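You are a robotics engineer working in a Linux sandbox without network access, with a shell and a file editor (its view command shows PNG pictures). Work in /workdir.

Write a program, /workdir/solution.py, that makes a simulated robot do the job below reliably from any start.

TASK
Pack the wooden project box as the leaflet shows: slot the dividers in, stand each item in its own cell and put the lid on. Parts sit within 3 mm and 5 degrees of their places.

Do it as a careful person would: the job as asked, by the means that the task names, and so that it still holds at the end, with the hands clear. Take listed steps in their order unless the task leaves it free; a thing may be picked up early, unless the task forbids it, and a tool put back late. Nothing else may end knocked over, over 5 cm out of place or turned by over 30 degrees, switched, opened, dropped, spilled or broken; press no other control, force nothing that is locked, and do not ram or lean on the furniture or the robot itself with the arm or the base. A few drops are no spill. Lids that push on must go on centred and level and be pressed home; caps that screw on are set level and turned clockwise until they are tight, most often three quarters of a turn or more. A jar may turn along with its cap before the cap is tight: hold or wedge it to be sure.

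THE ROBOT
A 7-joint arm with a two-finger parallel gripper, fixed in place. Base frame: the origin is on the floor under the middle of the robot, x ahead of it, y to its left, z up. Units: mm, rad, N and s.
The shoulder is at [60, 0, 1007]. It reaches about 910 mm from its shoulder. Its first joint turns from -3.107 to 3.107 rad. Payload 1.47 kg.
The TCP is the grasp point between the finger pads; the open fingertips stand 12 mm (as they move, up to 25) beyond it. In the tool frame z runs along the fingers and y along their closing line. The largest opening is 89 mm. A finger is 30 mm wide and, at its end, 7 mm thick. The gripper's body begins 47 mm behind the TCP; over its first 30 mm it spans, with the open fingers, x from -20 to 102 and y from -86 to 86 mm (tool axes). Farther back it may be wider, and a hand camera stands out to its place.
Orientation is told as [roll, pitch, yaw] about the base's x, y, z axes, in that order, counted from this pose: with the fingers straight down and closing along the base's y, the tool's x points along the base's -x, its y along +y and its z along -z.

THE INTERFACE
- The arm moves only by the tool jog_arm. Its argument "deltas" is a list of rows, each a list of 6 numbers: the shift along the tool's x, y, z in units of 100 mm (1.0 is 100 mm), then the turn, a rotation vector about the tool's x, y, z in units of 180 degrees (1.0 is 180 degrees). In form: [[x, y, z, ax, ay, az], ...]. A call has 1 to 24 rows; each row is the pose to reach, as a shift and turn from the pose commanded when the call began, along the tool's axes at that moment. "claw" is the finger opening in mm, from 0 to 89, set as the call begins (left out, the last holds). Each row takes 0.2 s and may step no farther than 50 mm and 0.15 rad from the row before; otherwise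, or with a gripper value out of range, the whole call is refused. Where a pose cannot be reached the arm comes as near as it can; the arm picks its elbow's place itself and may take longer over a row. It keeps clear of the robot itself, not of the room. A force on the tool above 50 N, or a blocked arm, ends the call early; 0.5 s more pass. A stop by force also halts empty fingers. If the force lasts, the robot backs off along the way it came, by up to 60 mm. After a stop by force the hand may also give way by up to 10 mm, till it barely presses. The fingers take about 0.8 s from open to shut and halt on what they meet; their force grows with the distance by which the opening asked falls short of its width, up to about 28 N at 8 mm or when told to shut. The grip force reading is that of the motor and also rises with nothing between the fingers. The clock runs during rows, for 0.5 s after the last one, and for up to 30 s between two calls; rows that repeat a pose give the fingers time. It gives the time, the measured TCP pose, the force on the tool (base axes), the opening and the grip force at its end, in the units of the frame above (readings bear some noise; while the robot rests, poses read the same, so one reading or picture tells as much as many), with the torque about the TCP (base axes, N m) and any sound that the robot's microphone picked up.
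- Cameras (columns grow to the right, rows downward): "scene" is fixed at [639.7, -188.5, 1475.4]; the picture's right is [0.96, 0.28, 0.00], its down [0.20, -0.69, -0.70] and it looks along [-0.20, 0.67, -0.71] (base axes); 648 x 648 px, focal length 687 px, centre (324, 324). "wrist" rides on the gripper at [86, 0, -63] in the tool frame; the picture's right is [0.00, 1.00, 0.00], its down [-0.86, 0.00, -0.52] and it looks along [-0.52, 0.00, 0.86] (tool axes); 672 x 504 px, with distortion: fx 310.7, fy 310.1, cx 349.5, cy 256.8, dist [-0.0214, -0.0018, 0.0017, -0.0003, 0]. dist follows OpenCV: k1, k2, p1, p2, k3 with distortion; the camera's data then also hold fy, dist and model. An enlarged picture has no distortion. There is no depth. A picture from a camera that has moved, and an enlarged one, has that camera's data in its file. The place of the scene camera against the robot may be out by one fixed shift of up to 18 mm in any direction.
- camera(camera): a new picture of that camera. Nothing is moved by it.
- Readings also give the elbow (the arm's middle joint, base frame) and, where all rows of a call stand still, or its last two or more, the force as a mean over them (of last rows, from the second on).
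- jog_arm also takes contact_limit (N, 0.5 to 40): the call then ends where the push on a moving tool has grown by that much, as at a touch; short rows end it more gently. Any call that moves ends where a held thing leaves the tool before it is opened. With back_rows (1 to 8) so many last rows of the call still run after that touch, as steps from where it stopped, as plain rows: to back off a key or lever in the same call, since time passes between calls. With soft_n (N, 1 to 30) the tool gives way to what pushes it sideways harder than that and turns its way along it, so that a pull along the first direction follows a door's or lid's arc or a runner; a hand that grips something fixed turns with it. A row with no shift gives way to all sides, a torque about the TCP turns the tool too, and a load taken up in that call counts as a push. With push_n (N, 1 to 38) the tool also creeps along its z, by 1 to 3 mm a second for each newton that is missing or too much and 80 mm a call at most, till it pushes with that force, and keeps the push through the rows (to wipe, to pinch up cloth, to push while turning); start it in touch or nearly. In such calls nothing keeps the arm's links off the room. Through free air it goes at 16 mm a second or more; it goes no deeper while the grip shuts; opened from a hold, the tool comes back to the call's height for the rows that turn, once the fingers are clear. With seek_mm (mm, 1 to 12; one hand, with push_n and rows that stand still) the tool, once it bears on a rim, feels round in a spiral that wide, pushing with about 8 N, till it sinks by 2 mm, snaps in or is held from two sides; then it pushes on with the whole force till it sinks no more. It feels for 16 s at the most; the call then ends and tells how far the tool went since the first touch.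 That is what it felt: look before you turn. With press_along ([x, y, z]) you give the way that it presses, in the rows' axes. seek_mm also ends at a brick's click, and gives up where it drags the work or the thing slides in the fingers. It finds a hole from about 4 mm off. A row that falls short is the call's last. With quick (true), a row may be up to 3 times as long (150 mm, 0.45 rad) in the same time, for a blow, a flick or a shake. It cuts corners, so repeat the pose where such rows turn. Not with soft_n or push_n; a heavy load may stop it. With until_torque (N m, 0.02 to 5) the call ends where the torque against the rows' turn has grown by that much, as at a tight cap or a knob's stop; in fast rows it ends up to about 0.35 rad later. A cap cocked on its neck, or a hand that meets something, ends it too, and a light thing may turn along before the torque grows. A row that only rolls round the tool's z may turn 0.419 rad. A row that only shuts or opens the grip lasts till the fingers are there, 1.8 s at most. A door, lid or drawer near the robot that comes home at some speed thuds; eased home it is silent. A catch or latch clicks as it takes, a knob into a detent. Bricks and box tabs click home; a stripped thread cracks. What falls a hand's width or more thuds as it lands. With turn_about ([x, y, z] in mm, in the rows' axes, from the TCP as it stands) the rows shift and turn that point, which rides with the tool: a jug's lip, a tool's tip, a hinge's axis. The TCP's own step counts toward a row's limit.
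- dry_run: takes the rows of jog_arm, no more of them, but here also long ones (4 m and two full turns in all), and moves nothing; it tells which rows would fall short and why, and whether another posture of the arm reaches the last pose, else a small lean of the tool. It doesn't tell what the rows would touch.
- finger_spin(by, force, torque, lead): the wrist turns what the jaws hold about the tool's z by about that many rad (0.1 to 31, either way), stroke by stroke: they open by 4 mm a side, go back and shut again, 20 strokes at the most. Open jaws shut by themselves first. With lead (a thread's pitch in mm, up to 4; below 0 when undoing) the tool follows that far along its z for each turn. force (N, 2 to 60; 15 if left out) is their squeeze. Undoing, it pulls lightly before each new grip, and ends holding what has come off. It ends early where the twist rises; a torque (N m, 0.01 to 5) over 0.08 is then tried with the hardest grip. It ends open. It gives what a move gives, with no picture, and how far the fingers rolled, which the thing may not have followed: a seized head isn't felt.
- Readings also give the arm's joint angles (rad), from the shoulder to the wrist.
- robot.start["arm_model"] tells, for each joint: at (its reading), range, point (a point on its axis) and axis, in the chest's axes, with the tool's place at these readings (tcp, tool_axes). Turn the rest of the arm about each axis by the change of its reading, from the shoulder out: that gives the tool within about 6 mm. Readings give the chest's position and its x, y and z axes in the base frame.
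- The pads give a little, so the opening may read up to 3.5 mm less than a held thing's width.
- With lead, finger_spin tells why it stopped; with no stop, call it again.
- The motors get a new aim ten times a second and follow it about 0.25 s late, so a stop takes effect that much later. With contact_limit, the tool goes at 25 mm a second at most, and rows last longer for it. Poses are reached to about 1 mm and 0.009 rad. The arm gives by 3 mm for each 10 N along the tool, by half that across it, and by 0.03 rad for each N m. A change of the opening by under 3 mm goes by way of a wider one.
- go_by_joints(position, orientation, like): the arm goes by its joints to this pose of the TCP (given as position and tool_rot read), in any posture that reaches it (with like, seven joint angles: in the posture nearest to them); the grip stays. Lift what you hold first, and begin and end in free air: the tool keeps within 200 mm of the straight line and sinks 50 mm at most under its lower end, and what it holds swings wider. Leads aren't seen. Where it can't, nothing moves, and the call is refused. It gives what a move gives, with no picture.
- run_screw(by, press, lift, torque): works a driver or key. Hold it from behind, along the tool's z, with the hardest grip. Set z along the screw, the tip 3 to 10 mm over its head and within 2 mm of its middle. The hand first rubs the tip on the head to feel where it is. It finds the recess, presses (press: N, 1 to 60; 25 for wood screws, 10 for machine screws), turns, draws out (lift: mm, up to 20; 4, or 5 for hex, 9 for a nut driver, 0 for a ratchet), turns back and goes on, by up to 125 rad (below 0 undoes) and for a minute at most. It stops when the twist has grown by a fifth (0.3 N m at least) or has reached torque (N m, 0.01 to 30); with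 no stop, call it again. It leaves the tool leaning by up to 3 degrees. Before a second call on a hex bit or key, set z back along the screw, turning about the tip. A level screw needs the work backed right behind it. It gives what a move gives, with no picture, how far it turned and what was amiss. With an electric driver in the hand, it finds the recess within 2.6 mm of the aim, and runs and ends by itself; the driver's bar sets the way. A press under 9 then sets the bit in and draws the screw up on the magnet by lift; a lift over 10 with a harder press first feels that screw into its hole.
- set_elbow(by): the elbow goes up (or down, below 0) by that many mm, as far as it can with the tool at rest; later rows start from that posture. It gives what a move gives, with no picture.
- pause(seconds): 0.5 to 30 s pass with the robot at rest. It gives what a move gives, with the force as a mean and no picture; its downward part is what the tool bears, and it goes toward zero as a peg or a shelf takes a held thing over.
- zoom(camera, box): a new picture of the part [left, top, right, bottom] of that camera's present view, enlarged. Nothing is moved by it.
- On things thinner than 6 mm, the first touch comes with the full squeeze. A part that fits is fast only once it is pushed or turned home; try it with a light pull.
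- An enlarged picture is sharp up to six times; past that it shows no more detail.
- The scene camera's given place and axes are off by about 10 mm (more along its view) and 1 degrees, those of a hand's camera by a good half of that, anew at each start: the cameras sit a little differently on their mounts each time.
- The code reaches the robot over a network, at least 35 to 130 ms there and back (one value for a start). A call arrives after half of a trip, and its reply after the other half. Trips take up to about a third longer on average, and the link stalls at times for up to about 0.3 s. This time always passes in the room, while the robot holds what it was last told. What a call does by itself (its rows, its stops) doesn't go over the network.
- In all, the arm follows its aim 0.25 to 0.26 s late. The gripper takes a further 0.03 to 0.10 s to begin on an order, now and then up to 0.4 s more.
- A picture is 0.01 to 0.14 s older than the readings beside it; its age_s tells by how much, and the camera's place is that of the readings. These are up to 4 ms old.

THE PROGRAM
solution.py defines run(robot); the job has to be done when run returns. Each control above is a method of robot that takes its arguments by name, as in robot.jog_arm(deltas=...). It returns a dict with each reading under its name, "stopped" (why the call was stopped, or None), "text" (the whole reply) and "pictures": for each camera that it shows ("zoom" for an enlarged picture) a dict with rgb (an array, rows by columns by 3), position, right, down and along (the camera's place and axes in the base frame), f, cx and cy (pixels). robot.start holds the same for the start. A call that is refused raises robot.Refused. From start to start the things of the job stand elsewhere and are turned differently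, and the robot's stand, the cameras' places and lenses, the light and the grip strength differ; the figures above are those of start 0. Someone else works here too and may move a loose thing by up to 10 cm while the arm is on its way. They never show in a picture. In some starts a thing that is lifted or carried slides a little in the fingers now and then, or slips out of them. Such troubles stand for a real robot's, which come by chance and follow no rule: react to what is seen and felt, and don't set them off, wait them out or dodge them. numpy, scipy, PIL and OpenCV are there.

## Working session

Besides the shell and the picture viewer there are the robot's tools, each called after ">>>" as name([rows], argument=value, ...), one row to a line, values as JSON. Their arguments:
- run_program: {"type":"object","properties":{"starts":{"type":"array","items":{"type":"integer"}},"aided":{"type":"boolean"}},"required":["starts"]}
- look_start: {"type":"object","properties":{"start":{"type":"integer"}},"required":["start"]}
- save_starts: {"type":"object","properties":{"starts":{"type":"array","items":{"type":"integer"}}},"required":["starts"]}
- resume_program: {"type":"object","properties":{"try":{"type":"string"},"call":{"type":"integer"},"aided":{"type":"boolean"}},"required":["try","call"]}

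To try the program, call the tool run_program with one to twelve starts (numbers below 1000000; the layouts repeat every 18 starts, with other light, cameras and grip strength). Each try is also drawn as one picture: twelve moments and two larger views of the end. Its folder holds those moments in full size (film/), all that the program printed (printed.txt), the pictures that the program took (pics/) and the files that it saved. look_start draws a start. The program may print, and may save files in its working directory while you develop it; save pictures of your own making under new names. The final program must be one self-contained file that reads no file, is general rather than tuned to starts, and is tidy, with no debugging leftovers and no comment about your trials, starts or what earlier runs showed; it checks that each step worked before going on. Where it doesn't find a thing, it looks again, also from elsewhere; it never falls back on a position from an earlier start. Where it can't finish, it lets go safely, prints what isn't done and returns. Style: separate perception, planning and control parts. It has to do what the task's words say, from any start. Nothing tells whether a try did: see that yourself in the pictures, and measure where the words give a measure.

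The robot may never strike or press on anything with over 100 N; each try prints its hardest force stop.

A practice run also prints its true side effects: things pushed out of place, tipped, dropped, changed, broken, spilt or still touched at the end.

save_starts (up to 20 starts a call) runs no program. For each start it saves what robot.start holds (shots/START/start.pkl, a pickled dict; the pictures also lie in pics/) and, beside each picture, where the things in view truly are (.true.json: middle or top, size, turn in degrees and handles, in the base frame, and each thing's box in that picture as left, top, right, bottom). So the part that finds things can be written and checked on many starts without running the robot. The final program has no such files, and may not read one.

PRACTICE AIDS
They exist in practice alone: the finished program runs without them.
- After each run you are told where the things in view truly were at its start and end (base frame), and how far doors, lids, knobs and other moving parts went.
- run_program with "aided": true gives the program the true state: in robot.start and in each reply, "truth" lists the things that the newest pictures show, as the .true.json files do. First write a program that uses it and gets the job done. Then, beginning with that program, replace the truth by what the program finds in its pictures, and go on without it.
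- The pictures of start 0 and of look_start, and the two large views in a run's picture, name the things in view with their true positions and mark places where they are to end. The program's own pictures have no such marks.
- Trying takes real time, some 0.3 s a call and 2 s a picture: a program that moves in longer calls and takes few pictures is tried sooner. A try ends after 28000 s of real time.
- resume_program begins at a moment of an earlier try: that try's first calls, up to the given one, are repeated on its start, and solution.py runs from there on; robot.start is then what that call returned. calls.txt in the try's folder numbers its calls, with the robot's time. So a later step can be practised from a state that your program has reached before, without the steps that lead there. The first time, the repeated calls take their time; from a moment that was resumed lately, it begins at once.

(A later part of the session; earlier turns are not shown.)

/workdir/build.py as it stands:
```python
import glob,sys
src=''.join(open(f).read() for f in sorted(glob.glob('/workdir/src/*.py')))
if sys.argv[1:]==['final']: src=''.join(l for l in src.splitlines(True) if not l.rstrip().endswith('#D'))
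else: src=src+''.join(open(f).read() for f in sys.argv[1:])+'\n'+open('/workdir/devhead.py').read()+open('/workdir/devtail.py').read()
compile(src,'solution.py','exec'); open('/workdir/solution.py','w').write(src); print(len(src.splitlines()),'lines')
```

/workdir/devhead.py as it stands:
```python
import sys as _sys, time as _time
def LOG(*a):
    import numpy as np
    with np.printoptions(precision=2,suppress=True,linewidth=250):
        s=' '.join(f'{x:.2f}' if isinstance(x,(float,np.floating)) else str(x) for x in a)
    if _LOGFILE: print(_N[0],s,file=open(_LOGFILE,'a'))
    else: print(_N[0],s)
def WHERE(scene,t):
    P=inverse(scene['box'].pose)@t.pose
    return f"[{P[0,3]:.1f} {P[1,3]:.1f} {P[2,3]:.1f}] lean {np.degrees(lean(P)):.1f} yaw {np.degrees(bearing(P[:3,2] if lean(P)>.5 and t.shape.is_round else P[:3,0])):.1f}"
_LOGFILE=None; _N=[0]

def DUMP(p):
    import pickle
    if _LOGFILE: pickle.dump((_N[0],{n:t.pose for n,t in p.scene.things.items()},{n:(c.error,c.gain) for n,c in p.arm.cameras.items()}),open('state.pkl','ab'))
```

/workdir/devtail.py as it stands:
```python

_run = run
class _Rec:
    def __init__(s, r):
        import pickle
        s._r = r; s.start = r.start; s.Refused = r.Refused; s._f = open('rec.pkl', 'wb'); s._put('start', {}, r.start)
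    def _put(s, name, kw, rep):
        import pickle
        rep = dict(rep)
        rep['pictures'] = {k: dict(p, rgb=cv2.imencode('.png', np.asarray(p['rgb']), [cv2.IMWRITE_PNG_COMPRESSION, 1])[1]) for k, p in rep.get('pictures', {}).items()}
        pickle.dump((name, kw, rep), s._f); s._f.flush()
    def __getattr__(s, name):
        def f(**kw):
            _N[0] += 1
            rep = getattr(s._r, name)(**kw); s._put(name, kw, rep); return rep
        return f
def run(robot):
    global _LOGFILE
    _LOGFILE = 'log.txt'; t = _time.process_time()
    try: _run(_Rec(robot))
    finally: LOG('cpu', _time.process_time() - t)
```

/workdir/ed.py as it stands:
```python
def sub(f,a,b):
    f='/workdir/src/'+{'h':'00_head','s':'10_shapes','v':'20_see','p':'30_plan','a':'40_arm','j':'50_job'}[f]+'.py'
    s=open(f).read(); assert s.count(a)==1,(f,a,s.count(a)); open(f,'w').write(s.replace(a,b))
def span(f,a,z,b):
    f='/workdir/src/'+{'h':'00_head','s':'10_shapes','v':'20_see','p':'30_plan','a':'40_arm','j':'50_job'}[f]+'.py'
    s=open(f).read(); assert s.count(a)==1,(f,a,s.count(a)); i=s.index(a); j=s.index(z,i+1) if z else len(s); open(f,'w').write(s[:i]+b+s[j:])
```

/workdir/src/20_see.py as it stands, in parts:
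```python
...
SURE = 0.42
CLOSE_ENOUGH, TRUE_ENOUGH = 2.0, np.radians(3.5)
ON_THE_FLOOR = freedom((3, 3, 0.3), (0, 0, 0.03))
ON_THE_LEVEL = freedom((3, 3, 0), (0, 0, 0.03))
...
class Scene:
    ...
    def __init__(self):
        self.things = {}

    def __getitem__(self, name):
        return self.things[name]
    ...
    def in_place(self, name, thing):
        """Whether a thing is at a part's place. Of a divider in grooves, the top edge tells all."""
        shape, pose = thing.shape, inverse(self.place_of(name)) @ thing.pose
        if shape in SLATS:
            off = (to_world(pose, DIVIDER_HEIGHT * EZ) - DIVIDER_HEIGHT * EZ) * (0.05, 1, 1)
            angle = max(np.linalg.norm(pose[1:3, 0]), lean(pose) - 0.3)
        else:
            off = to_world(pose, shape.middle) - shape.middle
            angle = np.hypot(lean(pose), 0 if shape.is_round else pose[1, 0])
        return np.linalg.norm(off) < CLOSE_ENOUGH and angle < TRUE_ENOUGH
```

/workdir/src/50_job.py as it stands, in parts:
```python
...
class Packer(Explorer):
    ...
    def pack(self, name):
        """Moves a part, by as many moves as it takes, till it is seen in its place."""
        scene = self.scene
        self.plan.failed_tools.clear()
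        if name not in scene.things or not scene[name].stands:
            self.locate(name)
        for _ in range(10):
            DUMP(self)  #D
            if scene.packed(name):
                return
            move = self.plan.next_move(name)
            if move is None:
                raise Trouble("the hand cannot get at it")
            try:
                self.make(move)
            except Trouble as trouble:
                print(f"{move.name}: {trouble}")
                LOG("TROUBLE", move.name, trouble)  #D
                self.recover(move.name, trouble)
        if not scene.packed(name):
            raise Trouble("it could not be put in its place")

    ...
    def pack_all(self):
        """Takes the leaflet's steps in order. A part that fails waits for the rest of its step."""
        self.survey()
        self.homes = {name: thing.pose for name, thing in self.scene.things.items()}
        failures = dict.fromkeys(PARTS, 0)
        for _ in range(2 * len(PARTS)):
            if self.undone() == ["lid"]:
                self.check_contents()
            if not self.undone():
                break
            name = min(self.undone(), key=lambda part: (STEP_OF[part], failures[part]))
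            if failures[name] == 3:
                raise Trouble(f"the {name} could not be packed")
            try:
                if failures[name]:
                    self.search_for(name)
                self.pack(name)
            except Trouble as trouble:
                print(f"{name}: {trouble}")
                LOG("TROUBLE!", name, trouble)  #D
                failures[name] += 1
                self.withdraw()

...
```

```bash
cd /workdir && cat src/00_head.py | head -60; grep -n "packed(" -r src
```

```text
"""Packs the wooden project box: dividers, twelve items in their cells, lid.

The file has four parts: the shapes of the things, perception (fitting those shapes to
pictures), planning (reach, clearance, grasps) and control (the arm and the job's steps).
Units are mm, rad, N and s; poses are 4 x 4 matrices in the base frame.
"""
import contextlib
import copy
import dataclasses
import functools
import itertools

import cv2
import numpy as np
from scipy.optimize import least_squares
from scipy.spatial.transform import Rotation

EX, EY, EZ = np.eye(3)
QUARTER = np.pi / 2


class Trouble(Exception):
    """A step did not work as planned."""


# ----------------------------------------------------------------------------------------
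# Geometry
# ----------------------------------------------------------------------------------------

def unit(v):
    return v / (np.linalg.norm(v, axis=-1, keepdims=True) + 1e-12)


def wrap(angle, period=2 * np.pi):
    return (angle + period / 2) % period - period / 2


def bearing(v):
    return np.arctan2(v[1], v[0])


def level(angle):
    """The horizontal unit vector with this bearing."""
    return np.array([np.cos(angle), np.sin(angle), 0.0])


def turn(rotvec):
    return cv2.Rodrigues(np.asarray(rotvec, float))[0]


def turn_vector(matrix):
    return Rotation.from_matrix(matrix).as_rotvec()


def turn_between(a, b):
    """The least rotation that takes direction a to direction b."""
    axis = np.cross(a, b)
    return turn(unit(axis) * np.arctan2(np.linalg.norm(axis), a @ b))


src/20_see.py:660:    def packed(self, name):
src/50_job.py:426:        if not (scene[name].stands and self.glance(name) and scene.packed(name)):
src/50_job.py:448:            if scene.packed(name):
src/50_job.py:459:        if not scene.packed(name):
src/50_job.py:479:                if not (self.confirm(name, views, 6) and scene.packed(name)):
src/50_job.py:483:        return [name for name in PARTS if not self.scene.packed(name)]
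```

```bash
cd /workdir && ls runs | grep 015; for r in runs/015_*; do echo $r; grep -h "confirm lid" $r/log.txt | tail -2 | cut -c1-160; done; grep -h "confirm .*divider" runs/015_*36/log.txt | cut -c1-170 | head -20
```

```text
015_start36
015_start38
015_start41
015_start43
015_start44
015_start45
015_start47
015_start48
015_start49
015_start50
015_start51
015_start52
runs/015_start36
347 confirm lid 1 0.66 [271.5 136.8 0.0] lean 0.0 yaw 97.6
366 confirm lid 2 0.70 [-0.0 0.3 65.2] lean 0.0 yaw -0.0
runs/015_start38
308 confirm lid 1 0.67 [301.9 77.3 0.0] lean 0.0 yaw 168.3
326 confirm lid 2 0.68 [-1.1 1.0 65.2] lean 0.0 yaw 0.1
runs/015_start41
410 confirm lid 1 0.65 [322.4 83.8 0.0] lean 0.0 yaw 87.3
427 confirm lid 2 0.71 [-0.6 0.5 65.2] lean 0.0 yaw -0.2
runs/015_start43
415 confirm lid 1 0.60 [276.4 51.6 0.0] lean 0.0 yaw -179.9
433 confirm lid 2 0.66 [-1.0 1.0 65.2] lean 0.0 yaw 0.0
runs/015_start44
460 confirm lid 1 0.63 [275.5 49.3 0.0] lean 0.0 yaw 179.5
478 confirm lid 2 0.72 [0.3 0.2 65.2] lean 0.0 yaw -0.0
runs/015_start45
318 confirm lid 1 0.60 [301.7 96.9 0.0] lean 0.0 yaw 164.5
336 confirm lid 2 0.67 [-0.6 0.6 65.2] lean 0.0 yaw -0.1
runs/015_start47
344 confirm lid 1 0.62 [301.9 104.4 0.0] lean 0.0 yaw 85.5
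362 confirm lid 2 0.65 [0.2 -0.7 65.2] lean 0.0 yaw -0.1
runs/015_start48
314 confirm lid 1 0.67 [297.3 38.0 0.0] lean 0.0 yaw 179.3
331 confirm lid 2 0.70 [0.7 -0.0 65.2] lean 0.0 yaw -0.2
runs/015_start49
346 confirm lid 1 0.66 [334.5 38.5 0.0] lean 0.0 yaw -178.9
364 confirm lid 2 0.68 [-0.1 0.8 65.2] lean 0.0 yaw 0.0
runs/015_start50
327 confirm lid 1 0.55 [274.7 50.3 0.0] lean 0.0 yaw -180.0
344 confirm lid 2 0.66 [-0.7 0.8 65.2] lean 0.0 yaw 0.0
runs/015_start51
413 confirm lid 1 0.64 [310.8 71.6 0.0] lean 0.0 yaw 175.4
430 confirm lid 2 0.70 [-0.3 0.6 65.2] lean 0.0 yaw -0.1
runs/015_start52
330 confirm lid 1 0.66 [273.9 103.0 0.0] lean 0.0 yaw 77.2
350 confirm lid 2 0.69 [1.1 0.3 65.2] lean 0.0 yaw -0.0
28 confirm long divider 1 2 0.75 [260.2 -66.2 0.0] lean 0.0 yaw -0.0
30 confirm long divider 1 1 0.80 [260.6 -65.9 0.0] lean 0.0 yaw 0.0
45 confirm long divider 1 2 0.82 [-0.2 25.1 5.0] lean 0.0 yaw -0.1
49 confirm long divider 2 2 0.76 [260.3 -97.0 0.0] lean 0.0 yaw -0.0
51 confirm long divider 2 1 0.83 [260.6 -97.0 0.0] lean 0.0 yaw -0.0
66 confirm long divider 2 2 0.81 [-0.3 -24.5 5.0] lean 0.0 yaw -0.1
70 confirm short divider 1 2 0.84 [260.3 -128.1 0.0] lean 0.0 yaw -0.0
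72 confirm short divider 1 1 0.85 [259.8 -128.0 0.0] lean 0.0 yaw 0.0
87 confirm short divider 1 2 0.80 [-51.3 1.1 5.0] lean 0.0 yaw 90.0
89 confirm short divider 2 1 0.78 [260.1 -159.0 0.0] lean 0.0 yaw 0.1
91 confirm short divider 2 1 0.86 [260.0 -158.9 0.0] lean 0.0 yaw 0.0
107 confirm short divider 2 2 0.78 [-0.5 3.2 5.0] lean 0.0 yaw 89.8
109 confirm short divider 3 1 0.79 [260.1 -189.6 0.0] lean 0.0 yaw 0.0
113 confirm short divider 3 1 0.85 [260.2 -189.7 0.0] lean 0.0 yaw 0.0
129 confirm short divider 3 2 0.82 [52.2 2.1 5.0] lean 0.0 yaw 90.0
```

```bash
cd /workdir && python3 - <<'E'
from ed import *
sub('v',"CLOSE_ENOUGH, TRUE_ENOUGH = 2.0, np.radians(3.5)\n","# A part just placed must be close enough; once approved, it is left alone while it is still close.\nCLOSE_ENOUGH, STILL_CLOSE, TRUE_ENOUGH = 1.9, 2.6, np.radians(3.5)\n")
sub('v',"""        self.things = {}

    def __getitem__""","""        self.things, self.approved = {}, set()

    def __getitem__""")
sub('v',"        return np.linalg.norm(off) < CLOSE_ENOUGH and angle < TRUE_ENOUGH","        limit = STILL_CLOSE if name in self.approved else CLOSE_ENOUGH\n        return np.linalg.norm(off) < limit and angle < TRUE_ENOUGH")
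sub('j',"""        self.plan.failed_tools.clear()
        if name not in scene.things or""","""        self.plan.failed_tools.clear()
        scene.approved.discard(name)
        if name not in scene.things or""")
sub('j',"""                self.pack(name)
            except""","""                self.pack(name)
                self.scene.approved.add(name)
            except""")
E
python3 build.py && timeout 550 python3 mock.py 2>&1 | tail -8
```

```text
2314 lines
move purple spool w 34.0 tilt 0.0 0.0 cost 0.7222919648636648 to [26.0 -0.0 5.0] lean 0.0 yaw 40.0
move teal spool w 34.0 tilt 0.0 0.0 cost 0.967829967798582 to [78.0 -0.0 5.0] lean 0.0 yaw 10.0
move edge slicker w 17.6 tilt 0.0 0.0 cost 1.145725204393174 to [-78.0 -50.0 5.0] lean 0.0 yaw 90.0
move beeswax stick w 32.0 tilt 0.0 0.0 cost 0.531720152961763 to [-26.0 -50.0 5.0] lean 0.0 yaw 90.0
move rivet tin w 35.8 tilt 0.0 0.0 cost 0.8399430604885777 to [26.0 -50.0 5.0] lean 0.0 yaw 90.0
move leather stamp w 17.6 tilt 0.0 0.0 cost 1.3962870789258397 to [78.0 -50.0 5.0] lean 0.0 yaw 90.0
move lid w 23.0 tilt 20.00000000000001 19.999999999999993 cost 0.9719554616819495 to [0.0 0.0 65.2] lean 0.0 yaw -0.0
undone []
```

```bash
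cd /workdir && python3 build.py final && cp solution.py v/final_016.py && grep -nE "LOG|DUMP|WHERE|#D|open\(|pickle|truth|traceback|start [0-9]|trial|earlier" solution.py; awk 'length>100' solution.py | wc -l; python3 -m pyflakes solution.py 2>&1 | head; python3 -c "import solution"; grep -n "#" solution.py | grep -v -- "-----"; sed -n 60,330p solution.py
```

```text
2254 lines
0
python3.13: No module named pyflakes
27:# Geometry
136:# Shapes. Each has its origin in the middle of its foot. It tells its distance from points,
137:# what it hides, and the edges and painted patches that it shows to an eye.
444:# What the leaflet shows: name, shape and place in the box (x right, y back), and the steps.
512:# Perception: search pictures for a shape, then fit its edges
519:# Brightness, redness and yellowness of each paint in light that gives the board its colour
520:# above, and by how much each of the three varies.
962:# A part just placed must be close enough; once approved, it is left alone while it is still close.
1183:# Planning: reach, clearance, routes, viewpoints and grasps
1622:# Control: the arm and its cameras
1737:# Control: moving about and looking
1973:# Control: the steps of the job
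1976:# Where a part that catches is tried next: along it and across it.
2251:        except Exception as trouble:  # whatever ends the work, the hand still has to let go

def frame(position=(0, 0, 0), rotation=None):
    pose = np.eye(4)
    pose[:3, 3] = position
    if rotation is not None:
        pose[:3, :3] = rotation
    return pose


def inverse(pose):
    return frame(-pose[:3, 3] @ pose[:3, :3], pose[:3, :3].T)


def shifted(pose, shift):
    return frame(pose[:3, 3] + shift, pose[:3, :3])


def to_world(pose, points):
    return np.asarray(points, float) @ pose[:3, :3].T + pose[:3, 3]


def to_local(pose, points):
    return (np.asarray(points, float) - pose[:3, 3]) @ pose[:3, :3]


def lean(pose):
    """The angle between a thing's own up and the vertical."""
    return np.arccos(np.clip(pose[2, 2], -1, 1))


def gap(a, b):
    """The distance and the angle between two poses."""
    return (np.linalg.norm(a[:3, 3] - b[:3, 3]),
            np.linalg.norm(turn_vector(a[:3, :3] @ b[:3, :3].T)))


def blend(a, b, share):
    twist = turn_vector(b[:3, :3] @ a[:3, :3].T)
    return frame(a[:3, 3] + share * (b - a)[:3, 3], turn(share * twist) @ a[:3, :3])


def straight(a, b, step, angle_step=0.03):
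    """Evenly spaced poses from a, which is left out, to b."""
    distance, angle = gap(a, b)
    count = int(np.ceil(max(distance / step, angle / angle_step, 1)))
    return [blend(a, b, share) for share in np.linspace(0, 1, count + 1)[1:]]


def eased(distance, angle):
    """Shares of a move, one to a row, that start and end softly within the rows' limits."""
    full_rows = max(distance / 42, angle / 0.14, 0.01)
    rows = np.arange(np.ceil(full_rows + 4 if full_rows > 4 else 4 * np.sqrt(full_rows))) + 0.5
    speeds = np.minimum(np.minimum(rows, rows[::-1]), 4)
    return np.cumsum(speeds) / speeds.sum()


def lattice(*axes):
    return np.stack(np.meshgrid(*axes, indexing="ij"), -1).reshape(-1, len(axes)).astype(float)


def block_distance(points, low, high):
    """Signed distance of points from an axis-parallel block."""
    d = np.maximum(np.asarray(low) - points, points - np.asarray(high))
    return np.linalg.norm(np.maximum(d, 0), axis=-1) + np.minimum(d.max(-1), 0)


def block_hides(eye, points, low, high):
    """Which points an axis-parallel block hides from the eye."""
    ray = points - eye + 1e-9
    a, b = (np.asarray(low) - eye) / ray, (np.asarray(high) - eye) / ray
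    enter, leave = np.minimum(a, b).max(-1), np.maximum(a, b).min(-1)
    return (enter < leave) & (enter < 1) & (leave > 0)



# ----------------------------------------------------------------------------------------
# Shapes. Each has its origin in the middle of its foot. It tells its distance from points,
# what it hides, and the edges and painted patches that it shows to an eye.
# ----------------------------------------------------------------------------------------

ANY = np.zeros(3)
SIDES = (EX, -EX, EY, -EY)


def line(start, end, bright=ANY, facing=ANY, step=4.0):
    """Points of a straight edge: place, tangent, brighter side, side it is seen from."""
    start, end = np.asarray(start, float), np.asarray(end, float)
    count = max(2, round(np.linalg.norm(end - start) / step))
    points = start + np.outer((np.arange(count) + 0.5) / count, end - start)
    return np.c_[points, np.tile(np.r_[unit(end - start), bright, facing], (count, 1))]


def rectangle(half, z, outward=0, step=4.0):
    """The edges of a level rectangle; outward is 1 or -1 if the outer or inner side is brighter."""
    half = np.r_[half, 0]
    return [line((n - np.cross(EZ, n)) * half + z * EZ, (n + np.cross(EZ, n)) * half + z * EZ,
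                 outward * n, step=step) for n in SIDES]


def beside(outward):
    """The side from which an upright face is seen at more than a grazing angle."""
    return outward - 0.12 * EZ


def ridge(start, end, outward, step=6.0):
    """A top edge. Where the side under it shows, the top is the brighter of the two."""
    return [line(start, end, -outward, beside(outward), step),
            line(start, end, ANY, -beside(outward), step)]


def patch(points, facing):
    """Painted points: place, side they are seen from."""
    return np.c_[points, np.tile(facing, (len(points), 1))]


def block_skin(low, high, step):
    """Points spread over the faces of a block."""
    points = lattice(*(np.linspace(a, b, int(np.ceil(abs(b - a) / step)) + 1)
                       for a, b in zip(low, high)))
    return points[(np.isclose(points, low) | np.isclose(points, high)).any(1)]


class Blocks:
    """A shape made of axis-parallel blocks, each given by two opposite corners."""

    is_round, seam = False, None

    def __init__(self, blocks, lines=(), paints=()):
        self.blocks = np.sort(np.array(blocks, float), axis=1)
        self.lines = np.vstack([np.zeros((0, 12)), *lines])
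        self.paints = dict(paints)
        self.low, self.high = self.blocks[:, 0].min(0), self.blocks[:, 1].max(0)
        self.middle = (self.low + self.high) / 2
        self.radius = np.linalg.norm(self.high - self.middle)

    def skin(self):
        return np.vstack([block_skin(low, high, max(3, 0.43 * min(high - low)))
                          for low, high in self.blocks])

    def distance(self, points):
        return np.min([block_distance(points, *block) for block in self.blocks], axis=0)

    def hides(self, eye, points, margin=-0.3):
        return np.any([block_hides(eye, points, low - margin, high + margin)
                       for low, high in self.blocks], axis=0)

    def shown(self, eye, rows):
        points, facing = rows[:, :3], rows[:, -3:]
        faced = ~facing.any(1) | ((unit(eye - points) * facing).sum(1) > 0)
        return rows[faced & ~self.hides(eye, points)]

    def edges(self, eye):
        return self.shown(eye, self.lines)[:, :9]

    def patches(self, eye, up):
        return {paint: self.shown(eye, rows)[:, :3] for paint, rows in self.paints.items()}


class Round:
    """A turned shape. Its profile lists radius, height and the paint from there upward.

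    A mirror shows its paint only where it faces up. A seam is the height of a fine line that
    tells the top from the foot.
    """

    is_round = True
    STEPS = 40

    def __init__(self, *profile, seam=None, mirror=False):
        corners, paints = [(0, profile[0][1])], [None]
        for a, b in zip(profile, profile[1:] + ((0, profile[-1][1]),)):
            count = int(np.ceil(np.hypot(b[0] - a[0], b[1] - a[1]) / 3))
            corners += list(np.linspace(a[:2], b[:2], count, endpoint=False))
            paints += [a[2]] * count
        self.r, self.z = np.array(corners + [(0, profile[-1][1])], float).T
        self.paints, self.seam, self.mirror = np.array(paints), seam, mirror
        self.height, self.girth = self.z[-1], self.r.max()
        self.middle = EZ * (self.z[0] + self.height) / 2
        self.radius = np.hypot(self.girth, self.height - self.middle[2])
        angles = np.arange(self.STEPS) * 2 * np.pi / self.STEPS
        self.out = np.stack([np.cos(angles), np.sin(angles), 0 * angles], -1)
        self.rings = self.r[:, None, None] * self.out + self.z[:, None, None] * EZ
        self.faces = (self.rings[1:] + self.rings[:-1]) / 2
        self.slope = unit(np.c_[np.diff(self.r), np.diff(self.z)])
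        self.normals = self.slope[:, 1, None, None] * self.out - self.slope[:, 0, None, None] * EZ
        self.skin = self.rings[self.r > 0.4 * self.girth, ::2].reshape(-1, 3)

    def radius_at(self, z):
        return np.interp(z, self.z, self.r)

    def distance(self, points):
        z = points[..., 2]
        beside = (np.hypot(points[..., 0], points[..., 1])
                  - self.radius_at(np.clip(z, self.z[0] + 0.01, self.height - 0.01)))
        beyond = np.maximum(self.z[0] - z, z - self.height)
        return np.where((beside > 0) & (beyond > 0), np.hypot(beside, beyond),
                        np.maximum(beside, beyond))

    def hides(self, eye, points, margin=-0.3):
        along = np.arange(1.0, 2 * self.radius, 2.0)[:, None, None]
        toward = unit(eye - points)
        skip = np.maximum(((self.middle - points) * toward).sum(1) - self.radius, 0)
        return (self.distance(points + toward * (skip[:, None] + along)) < margin).any(0)

    def edges(self, eye):
        """The outline: ring arcs where the surface turns away, and the flanks between them."""
        faced = ((eye - self.faces) * self.normals).sum(-1) > 0
        ring, step = np.nonzero(faced[1:] != faced[:-1])
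        a, b = self.slope[ring], self.slope[ring + 1]
        convex = a[:, 0] * b[:, 1] > a[:, 1] * b[:, 0]
        rows = [np.c_[self.rings[ring + 1, step], np.cross(EZ, self.out[step])][convex]]
        r, z = self.faces[:, 0, 0], self.faces[:, 0, 2]
        dr, dz = self.slope.T
        cosine = (r * dz + (eye[2] - z) * dr) / (dz * np.hypot(eye[0], eye[1]) + 1e-9)
        for side in (1, -1):
            angle = bearing(eye) + side * np.arccos(np.clip(cosine, -1, 1))
            x, y = np.cos(angle), np.sin(angle)
            rows.append(np.c_[r * x, r * y, z, dr * x, dr * y, dz][abs(cosine) < 1])
        rows = np.vstack(rows)
        rows = rows[~self.hides(eye, rows[:, :3])]
        return np.c_[rows, np.zeros((len(rows), 3))]

    def patches(self, eye, up):
        faced = (unit(eye - self.faces) * self.normals).sum(-1) > 0.25
        faced[:, 1::2] = False
        if self.mirror:
            faced &= self.normals @ up > 0.7
        faced &= (self.paints.astype(bool) & (self.faces[:, 0, 0] > 3))[:, None]
        points, paints = self.faces[faced], self.paints[np.nonzero(faced)[0]]
        seen = ~self.hides(eye, points)
        return {paint: points[seen & (paints == paint)] for paint in sorted(set(paints))}


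BOARD_HALF, BOARD_THICKNESS = np.array([399.0, 280.0]), 9.0
BOX_INNER, BOX_OUTER = np.array([104.0, 75.1, 0]), np.array([112.3, 83.35, 0])
BOX_FLOOR, BOX_RIM = 5.0, 70.2
GROOVES_X, GROOVES_Y, GROOVE_HALF = (-52.0, 0.0, 52.0), (25.0, -25.0), 2.38
CELLS_X, CELLS_Y = (-78.0, -26.0, 26.0, 78.0), (50.0, 0.0, -50.0)
DIVIDER_HEIGHT, DIVIDER_HALF, NOTCH_HALF = 36.0, 1.5, 2.2
RACK_PITCH, RACK_RAIL = 31.0, 55.0
LID_PLATE, LID_FRAME = np.array([112.5, 83.5]), np.array([102.5, 73.5])
LID_BAR, LID_LIP = 6.0, 5.0
LEAFLET_LEAN = np.radians(30)


def box_shape():
    blocks = [(-BOX_OUTER, BOX_OUTER + BOX_FLOOR * EZ)]
    lines = rectangle(BOX_OUTER[:2], BOX_RIM, step=8)
    for n in SIDES:
        t = np.cross(EZ, n)
        blocks.append((n * BOX_INNER - t * BOX_OUTER, (n + t) * BOX_OUTER + BOX_RIM * EZ))
        for z, bright in ((BOX_RIM, n), (BOX_FLOOR, -n)):
            lines.append(line((n - t) * BOX_INNER + z * EZ, (n + t) * BOX_INNER + z * EZ,
                              bright, beside(-n), 6))
        for groove, side in itertools.product(GROOVES_Y if n[0] else GROOVES_X, (1, -1)):
            foot = n * BOX_INNER + t * (groove + side * GROOVE_HALF)
            lines.append(line(foot + 10 * EZ, foot + (BOX_RIM - 2) * EZ, side * t, beside(-n), 6))
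    return Blocks(blocks, lines)


class Slat(Blocks):
    """A divider whose notches open at the height of mouth. A face that is turned up is lit."""

    def __init__(self, length, paint, notches, mouth):
        x, y, z = length / 2, DIVIDER_HALF, DIVIDER_HEIGHT
        outline, cuts, faces = [], [], []
        for side in (1, -1):
            face, facing = side * y, beside(side * EY)
            outline += ridge((-x, face, z), (x, face, z), side * EY)
            outline.append(line((-x, face, 0), (x, face, 0), ANY, side * EY - 0.6 * EZ, 6))
```

```bash
cd /workdir && python3 - <<'E'
s=open('build.py').read()
s=s.replace("compile(src","import re; src=re.sub(r'\\n{4,}','\\n\\n\\n',src).rstrip()+'\\n'\ncompile(src")
open('build.py','w').write(s)
E
python3 build.py final && cp solution.py v/final_016.py && python3 - <<'E'
import ast,builtins,re
src=open('/workdir/solution.py').read(); t=ast.parse(src)
import importlib.util,sys
sys.path.insert(0,'/workdir'); import solution
import dis,types
def globs(co):
    for i in dis.get_instructions(co):
        if i.opname in('LOAD_GLOBAL',): yield i.argval
    for c in co.co_consts:
        if isinstance(c,types.CodeType): yield from globs(c)
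g=set(globs(compile(src,'s','exec')))
print('undefined',[n for n in g if not hasattr(solution,n) and not hasattr(builtins,n)])
names=[n.name for n in ast.walk(t) if isinstance(n,(ast.FunctionDef,ast.ClassDef))]+[n for n in vars(solution) if n.isupper()]
print('unused',[n for n in names if len(re.findall(r'\b'+n+r'\b',src))<2])
E
sed -n 1615,1735p solution.py
```

```text
2253 lines
undefined []
unused ['run', '__getitem__']
            if place:
                return dataclasses.replace(move, place=place)
        return dataclasses.replace(move, place=move.pick)


# ----------------------------------------------------------------------------------------
# Control: the arm and its cameras
# ----------------------------------------------------------------------------------------

class Dropped(Trouble):
    """The fingers have lost what they held."""


class Blocked(Trouble):
    """What the fingers hold does not go where it should."""


class Arm:
    """Moves the tool, and keeps track of the pose last commanded (aim) and the pose measured.

    After a stop other than a touch the aim is known only roughly, till a move by joints.
    """

    def __init__(self, robot):
        self.robot = robot
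        self.cameras = {"wrist": Camera(5, 0.01), "scene": Camera(18, 0.02)}
        self.note(robot.start)
        self.aim, self.lost_track = self.pose, True

    def call(self, control, **arguments):
        try:
            return getattr(self.robot, control)(**arguments)
        except self.robot.Refused as refusal:
            raise Trouble(f"the robot refused: {refusal}") from refusal

    def note(self, reply):
        rotation = Rotation.from_euler("xyz", reply["tool_rot"]).as_matrix() @ TOOL_AT_REST
        self.pose = frame(reply["position"], rotation)
        self.opening, self.joints = reply["opening"], np.array(reply["joint angles"])

    def follow(self, poses, **options):
        """Runs through the poses, one to a row; tells whether it got to the last."""
        for first in range(0, len(poses), 24):
            part = poses[first:first + 24]
            steps = [inverse(self.aim) @ pose for pose in part]
            rows = [np.r_[step[:3, 3] / 100, turn_vector(step[:3, :3]) / np.pi].tolist()
                    for step in steps]
            reply = self.call("jog_arm", deltas=rows, **options)
            self.note(reply)
            options.pop("claw", None)
            cut_short = bool(reply["stopped"]) or "out of reach" in reply["text"]
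            self.aim = self.nearest([self.aim] + part) if cut_short else part[-1]
            if cut_short and (gap(self.aim, self.pose)[0] > 3 or "contact_limit" not in options):
                self.aim, self.lost_track = self.pose, True
            if cut_short:
                return False
        return True

    def nearest(self, poses):
        """The pose on the way through the poses that is nearest to the measured one."""
        way = [pose for a, b in zip(poses, poses[1:]) for pose in straight(a, b, 0.2, 0.004)]
        return min([poses[0]] + way, key=lambda pose: np.linalg.norm(
            (pose - self.pose)[:3] * (40, 40, 40, 1)))

    def glide(self, goal, **options):
        """A straight move through free air that starts and ends softly."""
        distance, angle = gap(self.aim, goal)
        return self.follow([blend(self.aim, goal, share) for share in eased(distance, angle)],
                           **options)

    def feel(self, goal, limit, step=4.5):
        """A straight move that ends at a touch; tells whether it got there without one."""
        return self.follow(straight(self.aim, goal, step), contact_limit=limit)

    def wipe(self, shift, push):
        """Moves sideways while the fingers keep pushing on what is under them."""
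        self.follow([self.aim] * 5 + straight(self.aim, shifted(self.aim, shift), 6), push_n=push)
        self.aim, self.lost_track = self.pose, True

    def settle(self, goal):
        """Tries aims round the goal till the measured pose is over it, as the joints allow."""
        for _ in range(6):
            off = (goal - self.pose)[:3, 3] * (1, 1, 0)
            if np.linalg.norm(off) < 0.8:
                break
            self.follow([shifted(self.aim, 0.6 * off)] * 2)

    def fingers(self, opening):
        self.follow([self.aim] * 3, claw=float(np.clip(opening, 0, 89)))

    def go_by_joints(self, pose, like):
        """Goes to the pose in a posture like the given one. If there is no way, the arm stays."""
        angles = Rotation.from_matrix(pose[:3, :3] @ TOOL_AT_REST).as_euler("xyz")
        with contextlib.suppress(Trouble):
            reply = self.call("go_by_joints", position=pose[:3, 3].tolist(),
                              orientation=angles.tolist(), like=like.tolist())
            self.note(reply)
            self.aim, self.lost_track = (self.pose, True) if reply["stopped"] else (pose, False)

    def view(self, camera, picture, load=()):
        hand = Thing(hand_shape(round(self.opening)), self.pose)
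        return View(picture, self.cameras[camera], [hand, *load])

    def picture(self, camera, points=None, load=()):
        """A picture without distortion, enlarged to the points if any are given."""
        lens = self.robot.start["pictures"][camera]
        size = np.array(np.shape(lens["rgb"])[1::-1])
        low, high = np.zeros(2), size
        if points is not None:
            pose = self.pose @ CAMERA_ON_TOOL if camera == "wrist" else self.view(camera, lens).told
            local = to_local(pose @ self.cameras[camera].offset, points)
            pixels = local[:, :2] / np.maximum(local[:, 2:], 1) * lens["f"]
            pixels = np.clip(pixels + (lens["cx"], lens["cy"]), 0, size)
            half = size / 2 * np.clip((np.ptp(pixels, axis=0) / size).max(), 0.2, 1)
            centre = np.clip((pixels.min(0) + pixels.max(0)) / 2, half, size - half)
            low, high = centre - half, centre + half
        reply = self.call("zoom", camera=camera, box=[int(round(v)) for v in (*low, *high)])
        return self.view(camera, reply["pictures"]["zoom"], load)


# ----------------------------------------------------------------------------------------
```

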